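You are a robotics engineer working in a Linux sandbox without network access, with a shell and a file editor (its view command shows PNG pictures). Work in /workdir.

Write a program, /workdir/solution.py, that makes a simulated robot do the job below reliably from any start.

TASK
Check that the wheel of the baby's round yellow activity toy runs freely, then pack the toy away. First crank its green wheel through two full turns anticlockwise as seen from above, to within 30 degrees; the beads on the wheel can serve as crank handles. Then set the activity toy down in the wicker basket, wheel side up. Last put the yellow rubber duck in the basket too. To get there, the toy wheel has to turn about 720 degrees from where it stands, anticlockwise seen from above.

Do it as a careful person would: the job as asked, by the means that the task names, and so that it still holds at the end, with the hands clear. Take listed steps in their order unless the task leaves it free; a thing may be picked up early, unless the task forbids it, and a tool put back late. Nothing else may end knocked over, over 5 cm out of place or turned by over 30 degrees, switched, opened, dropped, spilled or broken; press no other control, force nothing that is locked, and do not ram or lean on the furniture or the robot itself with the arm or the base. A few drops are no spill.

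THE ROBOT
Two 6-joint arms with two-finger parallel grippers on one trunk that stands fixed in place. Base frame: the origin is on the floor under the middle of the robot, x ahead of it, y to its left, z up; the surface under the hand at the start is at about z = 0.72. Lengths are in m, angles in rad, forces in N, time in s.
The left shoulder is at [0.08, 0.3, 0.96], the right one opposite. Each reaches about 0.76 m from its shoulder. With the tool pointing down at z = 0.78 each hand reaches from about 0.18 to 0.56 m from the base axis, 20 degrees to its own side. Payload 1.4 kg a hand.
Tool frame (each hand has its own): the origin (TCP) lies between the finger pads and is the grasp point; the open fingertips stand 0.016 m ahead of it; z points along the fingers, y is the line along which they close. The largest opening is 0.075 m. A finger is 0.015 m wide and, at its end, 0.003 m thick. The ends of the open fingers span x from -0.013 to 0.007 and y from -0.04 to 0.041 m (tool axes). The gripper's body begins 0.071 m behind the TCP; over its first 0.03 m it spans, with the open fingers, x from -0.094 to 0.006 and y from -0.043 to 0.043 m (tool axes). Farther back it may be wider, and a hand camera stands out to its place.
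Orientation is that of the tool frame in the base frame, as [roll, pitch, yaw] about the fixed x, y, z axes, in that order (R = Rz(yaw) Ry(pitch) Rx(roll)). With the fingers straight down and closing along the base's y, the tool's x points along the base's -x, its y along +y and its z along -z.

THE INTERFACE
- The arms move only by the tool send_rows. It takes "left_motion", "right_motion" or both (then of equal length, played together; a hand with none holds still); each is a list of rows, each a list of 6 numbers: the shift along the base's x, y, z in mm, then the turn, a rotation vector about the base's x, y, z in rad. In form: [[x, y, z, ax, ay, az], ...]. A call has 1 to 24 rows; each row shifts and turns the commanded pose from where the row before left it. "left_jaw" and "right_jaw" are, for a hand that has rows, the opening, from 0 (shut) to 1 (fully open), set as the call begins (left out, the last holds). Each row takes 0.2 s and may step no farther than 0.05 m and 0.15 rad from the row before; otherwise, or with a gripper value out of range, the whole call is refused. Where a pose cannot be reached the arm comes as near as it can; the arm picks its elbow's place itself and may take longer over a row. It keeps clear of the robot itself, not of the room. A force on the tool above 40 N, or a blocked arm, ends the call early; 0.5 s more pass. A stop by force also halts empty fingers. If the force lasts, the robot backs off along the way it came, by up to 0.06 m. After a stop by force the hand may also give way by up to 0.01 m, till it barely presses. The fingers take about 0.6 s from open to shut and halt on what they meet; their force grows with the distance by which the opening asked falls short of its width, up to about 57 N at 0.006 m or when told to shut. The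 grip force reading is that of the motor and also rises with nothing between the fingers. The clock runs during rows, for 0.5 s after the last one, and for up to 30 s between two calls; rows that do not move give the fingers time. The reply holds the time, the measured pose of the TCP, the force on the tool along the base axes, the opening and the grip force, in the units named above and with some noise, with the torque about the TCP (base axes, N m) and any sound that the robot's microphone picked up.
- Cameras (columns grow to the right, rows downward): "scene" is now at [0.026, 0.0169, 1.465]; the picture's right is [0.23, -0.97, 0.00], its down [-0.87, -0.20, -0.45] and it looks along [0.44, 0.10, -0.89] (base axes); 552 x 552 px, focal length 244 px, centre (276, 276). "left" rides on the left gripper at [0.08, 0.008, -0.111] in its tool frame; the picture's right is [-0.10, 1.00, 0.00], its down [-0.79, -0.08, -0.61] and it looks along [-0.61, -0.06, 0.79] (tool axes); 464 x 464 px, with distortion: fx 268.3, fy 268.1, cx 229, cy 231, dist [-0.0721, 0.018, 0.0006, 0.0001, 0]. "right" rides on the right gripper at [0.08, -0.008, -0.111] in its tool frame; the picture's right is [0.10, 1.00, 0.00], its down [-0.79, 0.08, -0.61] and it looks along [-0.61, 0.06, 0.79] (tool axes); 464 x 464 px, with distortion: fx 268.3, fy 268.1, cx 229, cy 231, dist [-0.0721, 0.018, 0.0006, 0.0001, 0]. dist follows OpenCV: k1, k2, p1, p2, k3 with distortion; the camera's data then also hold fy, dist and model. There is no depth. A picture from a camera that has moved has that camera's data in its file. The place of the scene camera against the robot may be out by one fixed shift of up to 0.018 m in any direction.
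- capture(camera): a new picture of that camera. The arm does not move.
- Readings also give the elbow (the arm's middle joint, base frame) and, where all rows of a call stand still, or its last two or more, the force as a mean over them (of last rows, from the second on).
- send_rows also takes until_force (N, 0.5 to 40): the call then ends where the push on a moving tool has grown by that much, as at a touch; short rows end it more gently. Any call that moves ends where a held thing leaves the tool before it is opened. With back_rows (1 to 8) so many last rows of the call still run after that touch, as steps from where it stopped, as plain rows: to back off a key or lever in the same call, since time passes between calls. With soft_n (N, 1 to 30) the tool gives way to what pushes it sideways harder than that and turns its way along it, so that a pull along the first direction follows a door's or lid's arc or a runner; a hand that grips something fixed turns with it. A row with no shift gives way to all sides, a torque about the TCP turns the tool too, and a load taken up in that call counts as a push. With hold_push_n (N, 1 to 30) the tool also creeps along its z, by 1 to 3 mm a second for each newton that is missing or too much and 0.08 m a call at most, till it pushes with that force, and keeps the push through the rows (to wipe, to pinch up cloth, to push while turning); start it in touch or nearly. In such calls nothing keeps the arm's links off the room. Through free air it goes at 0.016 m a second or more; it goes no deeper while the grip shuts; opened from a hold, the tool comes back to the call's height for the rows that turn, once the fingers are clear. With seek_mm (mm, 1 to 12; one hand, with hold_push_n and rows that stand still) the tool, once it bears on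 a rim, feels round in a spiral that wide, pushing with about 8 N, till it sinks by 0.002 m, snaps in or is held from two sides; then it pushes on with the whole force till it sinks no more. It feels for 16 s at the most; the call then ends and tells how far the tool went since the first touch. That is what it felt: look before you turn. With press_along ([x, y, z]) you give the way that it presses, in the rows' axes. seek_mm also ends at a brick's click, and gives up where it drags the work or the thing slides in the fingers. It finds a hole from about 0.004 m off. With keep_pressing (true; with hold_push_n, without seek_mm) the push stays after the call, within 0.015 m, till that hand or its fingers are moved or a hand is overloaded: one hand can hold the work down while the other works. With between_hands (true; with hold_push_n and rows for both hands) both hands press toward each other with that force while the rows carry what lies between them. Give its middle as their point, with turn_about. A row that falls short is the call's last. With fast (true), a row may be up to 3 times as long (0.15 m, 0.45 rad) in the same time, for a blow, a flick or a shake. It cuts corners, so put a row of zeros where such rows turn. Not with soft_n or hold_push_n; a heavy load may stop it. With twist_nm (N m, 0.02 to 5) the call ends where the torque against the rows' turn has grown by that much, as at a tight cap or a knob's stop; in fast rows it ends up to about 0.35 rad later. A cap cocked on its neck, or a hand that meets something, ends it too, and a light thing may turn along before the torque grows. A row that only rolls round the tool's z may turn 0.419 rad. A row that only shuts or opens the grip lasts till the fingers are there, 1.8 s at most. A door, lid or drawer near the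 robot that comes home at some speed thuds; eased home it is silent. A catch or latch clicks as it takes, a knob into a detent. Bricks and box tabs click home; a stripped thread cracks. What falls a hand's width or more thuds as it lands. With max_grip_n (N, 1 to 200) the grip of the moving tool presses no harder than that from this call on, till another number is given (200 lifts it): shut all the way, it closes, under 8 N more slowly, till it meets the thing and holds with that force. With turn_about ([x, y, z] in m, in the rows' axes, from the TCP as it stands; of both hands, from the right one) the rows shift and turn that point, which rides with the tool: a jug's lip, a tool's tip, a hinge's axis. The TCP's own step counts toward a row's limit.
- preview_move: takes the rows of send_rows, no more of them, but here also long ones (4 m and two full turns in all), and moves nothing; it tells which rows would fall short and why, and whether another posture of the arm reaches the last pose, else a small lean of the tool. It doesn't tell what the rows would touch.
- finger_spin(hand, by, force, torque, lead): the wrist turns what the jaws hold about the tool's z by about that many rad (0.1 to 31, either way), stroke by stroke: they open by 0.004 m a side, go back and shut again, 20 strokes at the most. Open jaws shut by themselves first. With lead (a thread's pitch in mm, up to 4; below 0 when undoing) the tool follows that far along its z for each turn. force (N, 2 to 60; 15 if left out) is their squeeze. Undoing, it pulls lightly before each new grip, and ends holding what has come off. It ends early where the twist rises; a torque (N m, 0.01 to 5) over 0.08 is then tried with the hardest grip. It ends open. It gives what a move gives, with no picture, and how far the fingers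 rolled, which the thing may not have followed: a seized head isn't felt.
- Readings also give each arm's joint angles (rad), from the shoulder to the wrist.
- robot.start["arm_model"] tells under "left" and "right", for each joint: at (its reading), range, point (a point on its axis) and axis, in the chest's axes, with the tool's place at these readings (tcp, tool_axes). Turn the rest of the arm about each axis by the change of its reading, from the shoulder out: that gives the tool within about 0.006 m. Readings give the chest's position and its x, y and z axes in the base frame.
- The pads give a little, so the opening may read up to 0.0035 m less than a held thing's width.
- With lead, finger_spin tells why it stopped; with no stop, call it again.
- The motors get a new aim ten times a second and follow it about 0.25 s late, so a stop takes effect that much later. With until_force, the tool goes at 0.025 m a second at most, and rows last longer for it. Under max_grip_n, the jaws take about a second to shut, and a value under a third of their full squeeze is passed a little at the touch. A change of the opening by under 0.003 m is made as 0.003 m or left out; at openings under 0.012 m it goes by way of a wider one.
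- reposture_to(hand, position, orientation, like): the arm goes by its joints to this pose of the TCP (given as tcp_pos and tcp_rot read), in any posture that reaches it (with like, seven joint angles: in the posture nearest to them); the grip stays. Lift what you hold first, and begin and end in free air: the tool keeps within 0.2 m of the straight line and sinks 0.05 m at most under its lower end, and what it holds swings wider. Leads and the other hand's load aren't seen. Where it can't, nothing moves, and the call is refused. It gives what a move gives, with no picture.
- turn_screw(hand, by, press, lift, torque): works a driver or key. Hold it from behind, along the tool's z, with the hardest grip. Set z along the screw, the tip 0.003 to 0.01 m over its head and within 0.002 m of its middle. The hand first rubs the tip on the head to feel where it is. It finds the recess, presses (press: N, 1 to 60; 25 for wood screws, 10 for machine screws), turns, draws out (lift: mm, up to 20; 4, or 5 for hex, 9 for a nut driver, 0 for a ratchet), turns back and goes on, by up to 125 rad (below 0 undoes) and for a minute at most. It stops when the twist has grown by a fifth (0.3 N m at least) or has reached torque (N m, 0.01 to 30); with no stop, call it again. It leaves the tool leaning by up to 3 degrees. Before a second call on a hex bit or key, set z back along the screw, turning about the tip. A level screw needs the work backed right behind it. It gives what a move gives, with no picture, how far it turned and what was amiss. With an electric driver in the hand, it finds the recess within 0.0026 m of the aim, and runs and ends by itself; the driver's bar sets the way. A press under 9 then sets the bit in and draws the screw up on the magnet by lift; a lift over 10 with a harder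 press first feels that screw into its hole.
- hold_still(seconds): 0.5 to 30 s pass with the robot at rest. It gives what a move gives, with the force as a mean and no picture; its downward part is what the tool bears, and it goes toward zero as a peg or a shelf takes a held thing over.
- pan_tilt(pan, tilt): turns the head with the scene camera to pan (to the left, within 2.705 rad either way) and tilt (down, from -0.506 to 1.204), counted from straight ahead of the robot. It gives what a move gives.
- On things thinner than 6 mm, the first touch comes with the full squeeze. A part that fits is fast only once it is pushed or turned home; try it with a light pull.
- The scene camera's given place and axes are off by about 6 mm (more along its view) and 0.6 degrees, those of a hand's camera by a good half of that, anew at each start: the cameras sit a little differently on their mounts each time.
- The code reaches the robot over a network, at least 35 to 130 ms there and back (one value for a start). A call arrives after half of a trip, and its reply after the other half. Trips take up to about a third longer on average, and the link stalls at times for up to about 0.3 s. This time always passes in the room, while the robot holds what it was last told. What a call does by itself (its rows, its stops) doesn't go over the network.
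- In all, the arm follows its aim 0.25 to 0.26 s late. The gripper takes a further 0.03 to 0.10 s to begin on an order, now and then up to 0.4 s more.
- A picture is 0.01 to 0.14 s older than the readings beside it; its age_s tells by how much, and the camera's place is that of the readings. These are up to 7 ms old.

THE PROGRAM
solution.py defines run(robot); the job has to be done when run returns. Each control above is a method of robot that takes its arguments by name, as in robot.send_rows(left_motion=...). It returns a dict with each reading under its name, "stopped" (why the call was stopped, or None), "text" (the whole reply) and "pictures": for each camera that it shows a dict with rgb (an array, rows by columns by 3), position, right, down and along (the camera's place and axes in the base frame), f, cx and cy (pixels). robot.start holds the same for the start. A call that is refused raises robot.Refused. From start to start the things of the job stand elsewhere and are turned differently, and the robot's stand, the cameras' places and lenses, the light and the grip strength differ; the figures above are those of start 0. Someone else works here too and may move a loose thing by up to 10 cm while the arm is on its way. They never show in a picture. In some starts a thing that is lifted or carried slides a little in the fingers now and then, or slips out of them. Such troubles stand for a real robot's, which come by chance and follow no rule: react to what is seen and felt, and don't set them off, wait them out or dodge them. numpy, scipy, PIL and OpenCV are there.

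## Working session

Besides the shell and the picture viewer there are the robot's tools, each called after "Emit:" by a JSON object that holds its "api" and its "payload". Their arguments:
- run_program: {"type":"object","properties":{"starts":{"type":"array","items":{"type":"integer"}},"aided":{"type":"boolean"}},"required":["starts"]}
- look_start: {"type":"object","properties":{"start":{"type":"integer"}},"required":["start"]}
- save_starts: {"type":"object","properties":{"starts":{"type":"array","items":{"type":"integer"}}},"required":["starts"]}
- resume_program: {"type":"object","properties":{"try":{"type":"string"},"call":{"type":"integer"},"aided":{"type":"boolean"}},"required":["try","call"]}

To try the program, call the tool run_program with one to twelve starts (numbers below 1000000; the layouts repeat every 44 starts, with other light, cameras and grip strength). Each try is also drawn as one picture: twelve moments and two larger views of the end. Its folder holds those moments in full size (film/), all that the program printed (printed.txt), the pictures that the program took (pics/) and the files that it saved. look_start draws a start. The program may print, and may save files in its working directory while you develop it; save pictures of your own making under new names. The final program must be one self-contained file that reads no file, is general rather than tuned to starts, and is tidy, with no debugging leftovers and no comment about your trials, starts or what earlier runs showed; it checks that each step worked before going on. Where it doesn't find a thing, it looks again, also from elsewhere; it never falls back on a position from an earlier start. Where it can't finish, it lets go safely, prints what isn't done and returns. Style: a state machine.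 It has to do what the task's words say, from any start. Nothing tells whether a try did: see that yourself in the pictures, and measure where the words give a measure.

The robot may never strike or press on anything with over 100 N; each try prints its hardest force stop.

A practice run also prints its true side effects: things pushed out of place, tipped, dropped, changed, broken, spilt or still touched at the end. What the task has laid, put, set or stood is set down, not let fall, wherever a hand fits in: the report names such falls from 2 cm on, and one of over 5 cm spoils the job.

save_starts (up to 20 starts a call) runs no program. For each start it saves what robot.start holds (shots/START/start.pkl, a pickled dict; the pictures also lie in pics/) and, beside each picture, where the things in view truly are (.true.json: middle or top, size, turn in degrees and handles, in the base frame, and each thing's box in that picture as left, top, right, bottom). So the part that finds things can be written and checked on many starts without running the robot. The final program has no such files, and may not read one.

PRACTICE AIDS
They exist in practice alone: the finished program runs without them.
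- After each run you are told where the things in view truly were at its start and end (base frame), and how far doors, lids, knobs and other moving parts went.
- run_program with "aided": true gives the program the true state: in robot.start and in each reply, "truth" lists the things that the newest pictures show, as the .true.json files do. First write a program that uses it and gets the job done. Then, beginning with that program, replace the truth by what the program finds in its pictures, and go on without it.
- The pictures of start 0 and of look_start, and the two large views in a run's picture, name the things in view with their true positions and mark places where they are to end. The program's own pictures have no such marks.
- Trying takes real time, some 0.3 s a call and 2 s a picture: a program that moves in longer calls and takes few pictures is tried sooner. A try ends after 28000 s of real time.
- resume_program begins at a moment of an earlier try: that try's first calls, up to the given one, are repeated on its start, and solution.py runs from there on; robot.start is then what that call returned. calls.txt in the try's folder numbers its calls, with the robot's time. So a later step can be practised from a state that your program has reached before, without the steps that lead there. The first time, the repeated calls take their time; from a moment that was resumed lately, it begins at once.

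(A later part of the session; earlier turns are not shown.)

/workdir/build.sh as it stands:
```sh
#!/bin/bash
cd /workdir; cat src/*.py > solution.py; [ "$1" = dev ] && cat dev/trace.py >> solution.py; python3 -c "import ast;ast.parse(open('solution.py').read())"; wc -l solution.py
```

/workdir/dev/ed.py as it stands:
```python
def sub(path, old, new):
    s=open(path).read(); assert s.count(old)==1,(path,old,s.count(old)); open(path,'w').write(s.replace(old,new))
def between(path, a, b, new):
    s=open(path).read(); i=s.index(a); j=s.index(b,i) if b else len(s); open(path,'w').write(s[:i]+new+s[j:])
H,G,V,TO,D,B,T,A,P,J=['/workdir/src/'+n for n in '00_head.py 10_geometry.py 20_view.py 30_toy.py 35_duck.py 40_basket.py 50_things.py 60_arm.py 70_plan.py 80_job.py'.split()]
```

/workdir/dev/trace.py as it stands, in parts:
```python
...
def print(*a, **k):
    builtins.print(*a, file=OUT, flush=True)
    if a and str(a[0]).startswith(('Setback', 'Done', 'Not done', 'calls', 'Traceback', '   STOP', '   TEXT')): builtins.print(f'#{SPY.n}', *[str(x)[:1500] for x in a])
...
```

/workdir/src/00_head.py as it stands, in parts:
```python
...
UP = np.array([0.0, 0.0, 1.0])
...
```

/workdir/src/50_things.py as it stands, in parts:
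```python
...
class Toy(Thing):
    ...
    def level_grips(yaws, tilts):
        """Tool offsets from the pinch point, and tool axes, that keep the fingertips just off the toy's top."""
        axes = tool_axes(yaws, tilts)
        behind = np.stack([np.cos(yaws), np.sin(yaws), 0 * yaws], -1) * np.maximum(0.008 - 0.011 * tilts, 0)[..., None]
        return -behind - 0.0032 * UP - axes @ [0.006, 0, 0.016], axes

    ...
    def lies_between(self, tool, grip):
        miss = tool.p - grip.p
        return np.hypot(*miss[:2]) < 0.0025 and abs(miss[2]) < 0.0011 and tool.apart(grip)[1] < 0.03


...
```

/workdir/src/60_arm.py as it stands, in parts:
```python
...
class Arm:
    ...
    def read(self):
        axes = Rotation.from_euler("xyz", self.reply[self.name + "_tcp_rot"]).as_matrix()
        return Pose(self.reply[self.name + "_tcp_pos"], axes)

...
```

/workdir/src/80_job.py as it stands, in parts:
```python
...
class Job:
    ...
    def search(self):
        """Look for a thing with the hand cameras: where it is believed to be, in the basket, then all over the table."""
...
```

View /workdir/runs/011_start15/film.png

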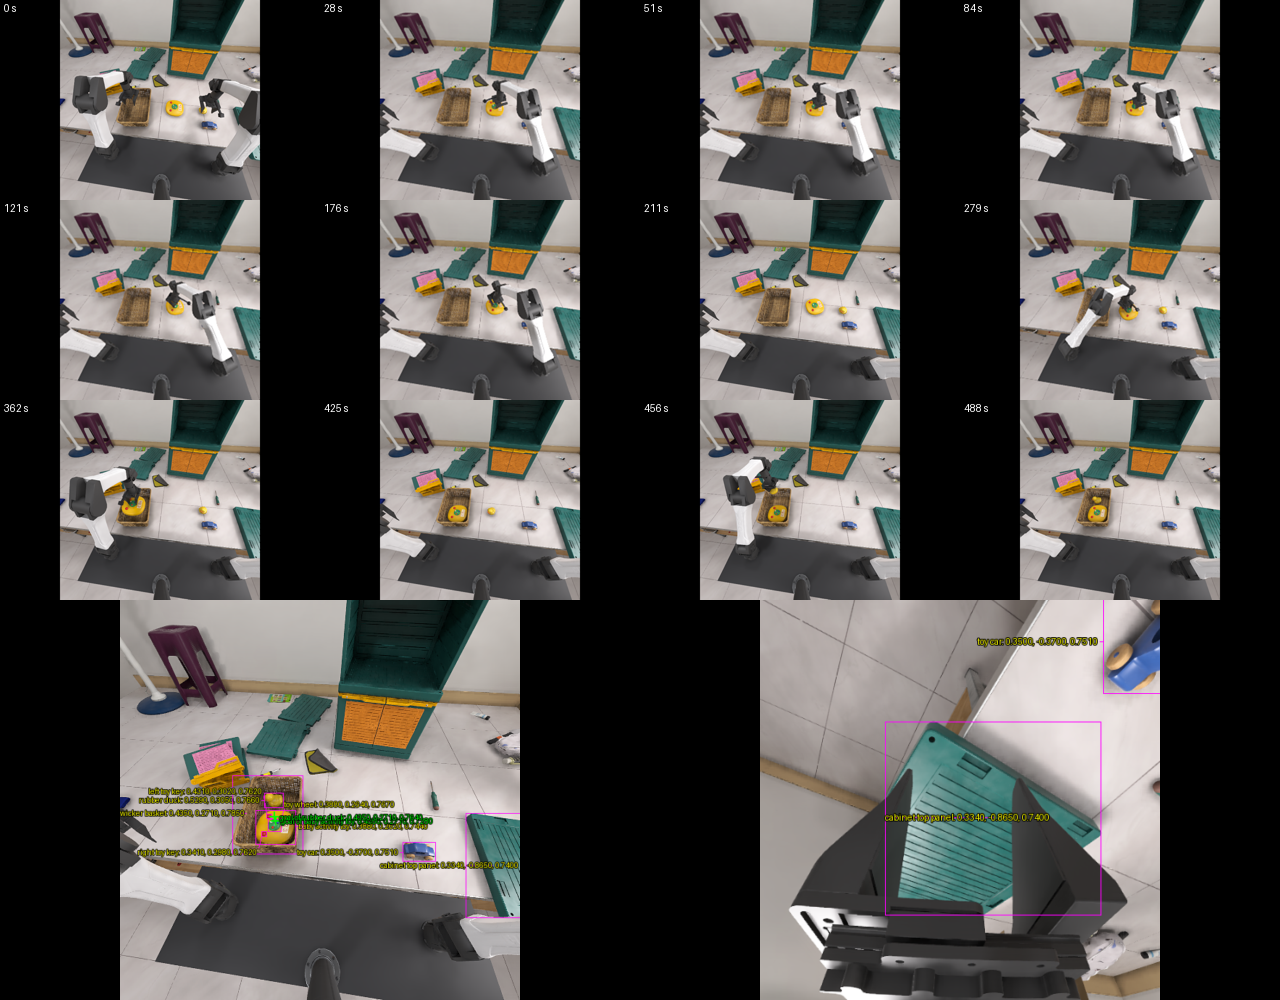

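```bash
cd /workdir && cat > dev/t_slip.py <<'EOF'
import glob,re,sys
for f in sorted(glob.glob('/workdir/runs/*/trace.txt')):
    if f.split('/')[3] < (sys.argv[1] if len(sys.argv)>1 else '0'): continue
    L=open(f).read().split('\n'); plan=None
    for i,l in enumerate(L):
        if 'plan ' in l: plan=l.strip()
        if l.endswith('] lift'):
            j=i+1; out='ok'; seen=[]
            while j<len(L) and not re.search(r'\] (release|recover)',L[j]):
                if 'Setback' in L[j]: out='SLIP '+re.sub(r'\(.*','',L[j])[9:]+' in '+[x for x in L[i:j] if x.startswith('[')][-1].split()[-1]+(' thud' if 'thud' in L[j-1] else '')
                m=re.search(r'in tool (\[.*?\])',L[j])
                if m: seen.append(m.group(1))
                j+=1
            m=re.search(r'in tool (\[.*?\]) miss (\[.*?\])',L[i-1])
            print(f.split('/')[3][:12].ljust(12),re.sub(r'cost \S+ |stroke \S+ |activity |rubber |plan ','',plan).ljust(40),m and m.group(1),m and m.group(2),seen[-1:],out)
EOF
python3 dev/t_slip.py | grep " toy "; python3 dev/t_slip.py | grep " duck "
```

```text
009_start12  left toy yaw 9 tilt 24 stop False        [ 1.6 -0.8 14.3] [ 0.5  0.6 -0.1] ['[ 4.  -0.2 13.8]'] ok
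009_start14  right toy yaw -24 tilt 0 stop False      [-1.8 -0.6 12.9] [0.4 0.5 0.1] ['[-2.6  0.  12.5]'] ok
009_start18  left toy yaw 106 tilt 0 stop False       [-2.2 -2.1 12. ] [-1.5  1.4 -0.8] ['[-2.5 -0.4 11.8]'] ok
009_start4   right toy yaw -12 tilt 24 stop True      [ 1.9 -0.3 13.7] [ 0.6  0.2 -0.6] ['[ 1.9 -0.2 13.8]'] SLIP the right arm stopped in row 4  in carry_to_table
009_start4   right toy yaw -32 tilt 16 stop True      [ 0.   0.5 14.7] [-0.6 -0.3  0.3] ['[ 0.3 -0.2 14.2]'] ok
009_start4   left toy yaw 9 tilt 16 stop False        [ 0.7 -0.3 13.1] [ 0.7 -0.  -1.1] ['[ 0.8  0.1 13.1]'] SLIP the left arm stopped in row 24  in carry_to_basket thud
010_start2   left toy yaw 106 tilt 0 stop False       [-1.  -0.5 12. ] [ 0.3  1.1 -0.8] ['[-1.   0.  12.3]'] ok
010_start3   right toy yaw -26 tilt 0 stop True       [-2.1  0.7 13.2] [-0.2 -0.7  0.4] ['[-2.  -0.2 12.4]'] ok
010_start3   left toy yaw 36 tilt 16 stop False       [ 1.  -1.1 14.1] [0.8 0.9 0. ] ['[ 1.7 -0.  13.9]'] ok
010_start4   right toy yaw -12 tilt 24 stop True      [ 1.5  0.1 14.4] [-0.  -0.1 -0.1] ['[ 1.9 -0.2 13.9]'] SLIP the right arm stopped in row 7  in carry_to_table
010_start4   right toy yaw -5 tilt 16 stop True       [ 0.9 -1.  13.6] [ 0.5  1.1 -0.5] [] SLIP the right arm stopped in row 6  in lift
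010_start4   right toy yaw 114 tilt 0 stop True       [-1.7  0.2 12.8] [-0.1  0.3 -0. ] ['[-1.5 -0.2 12.7]'] ok
010_start4   left toy yaw 10 tilt 16 stop False       [ 1.1 -0.8 13.1] [ 1.3  0.2 -1. ] ['[ 0.5  0.1 13.1]'] ok
010_start5   left toy yaw -24 tilt 16 stop False      [ 1.7  0.4 13.4] [ 0.3 -1.5 -0.5] ['[ 1.5 -0.2 13.2]'] ok
010_start6   right toy yaw -51 tilt 0 stop True       [-2.  -0.5 12.4] [ 0.2  0.5 -0.4] ['[-2.4  0.  11.8]'] SLIP the right arm stopped in row 4  in carry_to_table
010_start6   left toy yaw -17 tilt 16 stop False      [ 0.7 -0.4 13.3] [ 0.6 -0.4 -0.8] ['[ 1.5 -0.1 12.8]'] ok
010_start8   left toy yaw 35 tilt 16 stop False       [ 0.3  0.6 13.2] [ 0.1 -0.5 -1. ] ['[-0.3 -0.1 13.3]'] ok
011_start0   right toy yaw 2 tilt 24 stop True        [ 1.6 -0.1 13.9] [ 0.1  0.2 -0.5] ['[ 0.8  0.1 14.2]'] ok
011_start0   left toy yaw 11 tilt 16 stop False       [ 0.8 -0.  13.1] [ 0.6 -0.3 -1.1] ['[-0.1 -0.1 13.2]'] ok
011_start10  right toy yaw -74 tilt 0 stop True       [-1.7  0.6 13.2] [-0.3 -0.6  0.4] ['[-1.6 -0.  12.8]'] ok
011_start10  left toy yaw 17 tilt 8 stop False        [-0.6 -1.4 13.6] [ 0.9  1.1 -0.1] ['[-0.8 -0.2 13.2]'] ok
011_start11  right toy yaw -85 tilt 0 stop True       [-1.7 -0.2 12.1] [ 0.3 -0.2 -0.7] ['[-1.7 -0.1 12. ]'] ok
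011_start11  left toy yaw 38 tilt 16 stop False       [ 0.8  0.4 13.5] [ 0.5 -0.5 -0.6] ['[ 1.2 -0.3 13.4]'] ok
011_start13  right toy yaw -77 tilt 0 stop True       [-3.  -0.5 13. ] [-0.1  1.1  0.2] ['[-3.1  0.1 13. ]'] ok
011_start13  left toy yaw 102 tilt 0 stop False       [-3.  -0.5 12.7] [-1.  -0.4 -0.1] ['[-3.1 -0.2 12.5]'] ok
011_start15  right toy yaw -107 tilt 0 stop True      [-2.1  0.6 12.4] [-0.6  0.  -0.4] ['[-2.   0.  11.4]'] ok
011_start15  left toy yaw 89 tilt 0 stop False        [-2.2  0.7 13.7] [ 0.3 -0.6  0.9] ['[-2.2  0.  13.7]'] SLIP the left arm stopped in row 9  in carry_to_basket thud
011_start15  left toy yaw 79 tilt 0 stop False        [-2.1  0.7 13.6] [ 0.4 -0.6  0.8] [] SLIP the left arm stopped in row 6  in lift
011_start15  left toy yaw 69 tilt 0 stop False        [-2.5 -0.1 11.9] [-0.4 -0.2 -0.9] ['[-2.9  0.  11.4]'] ok
011_start17  left toy yaw 77 tilt 0 stop False        [-1.   0.7 12.3] [ 1.2  0.1 -0.5] ['[-1.4 -0.3 12.1]'] ok
011_start19  left toy yaw 103 tilt 0 stop False       [-1.9 -0.4 12.6] [-0.2  0.2 -0.2] ['[-2.1 -0.1 12.3]'] ok
009_start12  right duck yaw 93 tilt 0 stop True       [-3.6 -0.1  3.2] [-0.1  0.4  0.2] ['[-3.8 -0.5  3.8]'] ok
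009_start12  left duck yaw 104 tilt 0 stop False      [-2.8 -0.1  3.5] [0.5 1.1 0.5] ['[7.1 1.1 3.6]'] ok
009_start14  right duck yaw -108 tilt 0 stop False    [-4.8 -1.2  3.9] [ 1.1 -0.9  0.9] ['[-5.  -0.2  3.3]'] ok
009_start18  right duck yaw -112 tilt 0 stop True     [-5.7  0.4  2.2] [ 0.2  1.7 -0.7] ['[-5.8 -0.9  1.9]'] ok
009_start18  left duck yaw 5 tilt 8 stop False        [-3.7  0.6  2.4] [-0.3 -0.7 -0.6] ['[-4.7 -0.   3.3]'] ok
010_start2   right duck yaw -25 tilt 24 stop True     [-4.  -0.8  2.9] [ 0.3  0.7 -0.1] ['[-4.1 -0.5  2.5]'] SLIP the right arm stopped in row 7  in carry_to_table
010_start2   right duck yaw -21 tilt 24 stop True     [-4.2  0.6  3. ] [-0.3 -0.5 -0.1] ['[-4.5 -0.9  3. ]'] ok
010_start2   left duck yaw 35 tilt 8 stop False       [-3.6 -0.8  2.9] [ 0.5  0.7 -0. ] ['[-4.7  0.9  2.7]'] ok
010_start3   right duck yaw -22 tilt 24 stop True     [-4.   0.9  3.3] [-0.6 -0.7  0.2] ['[-2.  -0.1  1.9]'] ok
010_start3   left duck yaw 5 tilt 16 stop False       [-4.9  0.8  2.1] [-1.  -0.2 -1.1] ['[-3.4  0.6  0.7]'] ok
010_start4   right duck yaw 17 tilt 56 stop True      [-3.7 -0.7  4.4] [-1.1  0.5  1.1] [] ok
010_start4   left duck yaw -85 tilt 0 stop False      [-3.2  0.9  2.6] [-1.2 -0.  -0.4] ['[-3.2 -1.   2. ]'] ok
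010_start5   right duck yaw -57 tilt 0 stop True      [-4.1  0.3  1.6] [-0.2 -0.2 -1.4] ['[-4.2  0.1  0.5]'] ok
010_start5   left duck yaw 1 tilt 16 stop False       [-3.4  0.5  2.1] [ 0.3 -0.9 -0.7] ['[ -7.  -13.4   9. ]'] ok
010_start6   right duck yaw 16 tilt 16 stop True      [-3.8 -0.5  3.1] [-0.   0.5  0.2] ['[-2.4  0.7 -0.2]'] ok
010_start6   left duck yaw 22 tilt 24 stop False      [-4.8 -0.7  3.3] [-0.3  1.1  0. ] ['[-0.8 -2.6  1.5]'] ok
010_start8   right duck yaw 18 tilt 32 stop True      [-4.   0.5  3.7] [-0.2 -0.6  0.6] ['[-1.9  2.5  2.4]'] ok
010_start8   left duck yaw 114 tilt 0 stop False      [-3.8  0.4  2.2] [ 0.5  0.  -0.8] ['[-4.3 -0.1 -0.2]'] ok
011_start0   right duck yaw 8 tilt 16 stop True       [-3.5  0.6  3. ] [ 0.6 -0.5  0.2] ['[-3.5  0.4  4.7]'] ok
011_start0   left duck yaw -109 tilt 0 stop False     [-3.1  1.1  2.7] [-1.3  0.4 -0.3] ['[-5.   0.8  7.2]'] ok
011_start10  right duck yaw 3 tilt 24 stop True       [-3.6  1.4  3.5] [ 0.4 -1.3  0.6] ['[-6.6 -0.6 -1.6]'] ok
011_start10  left duck yaw -110 tilt 0 stop False     [-3.3 -0.1  3.5] [-0.6 -0.4  0.5] ['[-3.6 -0.1  5.7]'] ok
011_start11  right duck yaw 10 tilt 32 stop True      [-4.1 -0.7  2.4] [ 0.1  0.8 -0.6] ['[-4.9  0.1  5.3]'] ok
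011_start11  left duck yaw -116 tilt 0 stop False     [-2.9  2.1  3. ] [-1.7  1.5 -0. ] ['[-4.  -0.2  5.1]'] ok
011_start13  right duck yaw 7 tilt 32 stop False      [-3.5 -1.4  3.1] [0.1 1.4 0.4] ['[-9.9  0.2  1. ]'] SLIP the right arm stopped in row 5  in carry_to_basket
011_start13  right duck yaw 14 tilt 8 stop True       [-3.5 -1.6  2.3] [-0.   1.7 -0.6] ['[-5.3  0.   4.5]'] ok
011_start13  left duck yaw -108 tilt 0 stop False     [-3.2 -0.5  2.4] [-0.6 -0.8 -0.5] ['[-3.7 -0.2  2.9]'] ok
011_start15  right duck yaw -36 tilt 0 stop True      [-4.5 -0.9  2.2] [ 0.2  1.  -0.8] ['[-10.5   2.6   5.8]'] ok
011_start15  left duck yaw -18 tilt 8 stop False      [-4.   0.8  3.3] [-0.8 -0.4  0.3] ['[-10.5  -0.1   3.7]'] ok
011_start17  right duck yaw 37 tilt 0 stop True       [-4.5 -0.7  3.4] [-0.9 -0.1  0.4] ['[-7.1 -1.9 14.9]'] ok
011_start17  left duck yaw -27 tilt 8 stop False      [-4.2 -0.1  2.2] [ 0.1  0.1 -0.8] ['[-4.3 -0.2  2.4]'] ok
011_start19  right duck yaw 4 tilt 32 stop True       [-3.2  0.7  3.1] [ 0.7 -0.5  0.5] ['[-1.9 -0.1  1.5]'] ok
011_start19  left duck yaw 45 tilt 16 stop False      [-4.9 -0.2  0.2] [-0.1  0.2 -2.9] ['[-7.3 -0.4  2.2]'] ok
```

```bash
cd /workdir && python3 - <<'EOF'
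exec(open('dev/ed.py').read())
sub(T,"-behind - 0.0032 * UP","-behind - 0.0038 * UP")
sub(T,"abs(miss[2]) < 0.0011","-0.0011 < miss[2] < 0.0008")
EOF
./build.sh dev; grep -n "\] \|plan" runs/011_start0/trace.txt | cut -c1-110 | awk '{printf "%s; ", $0} END {print ""}' | sed 's/  */ /g' | cut -c1-100 >/dev/null; grep "plan \|Setback" runs/011_start0/trace.txt
```

```text
1697 solution.py
      plan right activity toy cost 7.5 yaw -53 tilt 24 stroke 110 stop False
      plan right activity toy cost 6.6 yaw -54 tilt 24 stroke 110 stop False
      plan right activity toy cost 6.9 yaw -54 tilt 24 stroke 110 stop False
      plan right activity toy cost 7.6 yaw -55 tilt 24 stroke 110 stop False
      plan right activity toy cost 7.8 yaw -56 tilt 24 stroke 110 stop False
      plan right activity toy cost 8.0 yaw -46 tilt 24 stroke 90 stop False
      plan right activity toy cost 8.5 yaw -47 tilt 24 stroke 90 stop False
      plan right activity toy cost 9.5 yaw -47 tilt 24 stroke 90 stop False
      plan right activity toy cost 9.1 yaw 2 tilt 24 stroke 0 stop True
      plan right activity toy cost 3.7 yaw -85 tilt 8 stroke 180 stop False
      plan right activity toy cost 3.2 yaw -65 tilt 8 stroke 94 stop False
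      plan right activity toy cost 3.2 yaw -94 tilt 8 stroke 73 stop False
      plan right activity toy cost 3.1 yaw 46 tilt 0 stroke 36 stop False
      plan left activity toy cost 5.1 yaw 11 tilt 16 stroke 0 stop False
      plan left activity toy cost 4.1 yaw 11 tilt 16 stroke 0 stop False
      plan right rubber duck cost 5.9 yaw 8 tilt 16 stroke 0 stop True
      plan left rubber duck cost 3.6 yaw -109 tilt 0 stroke 0 stop False
```

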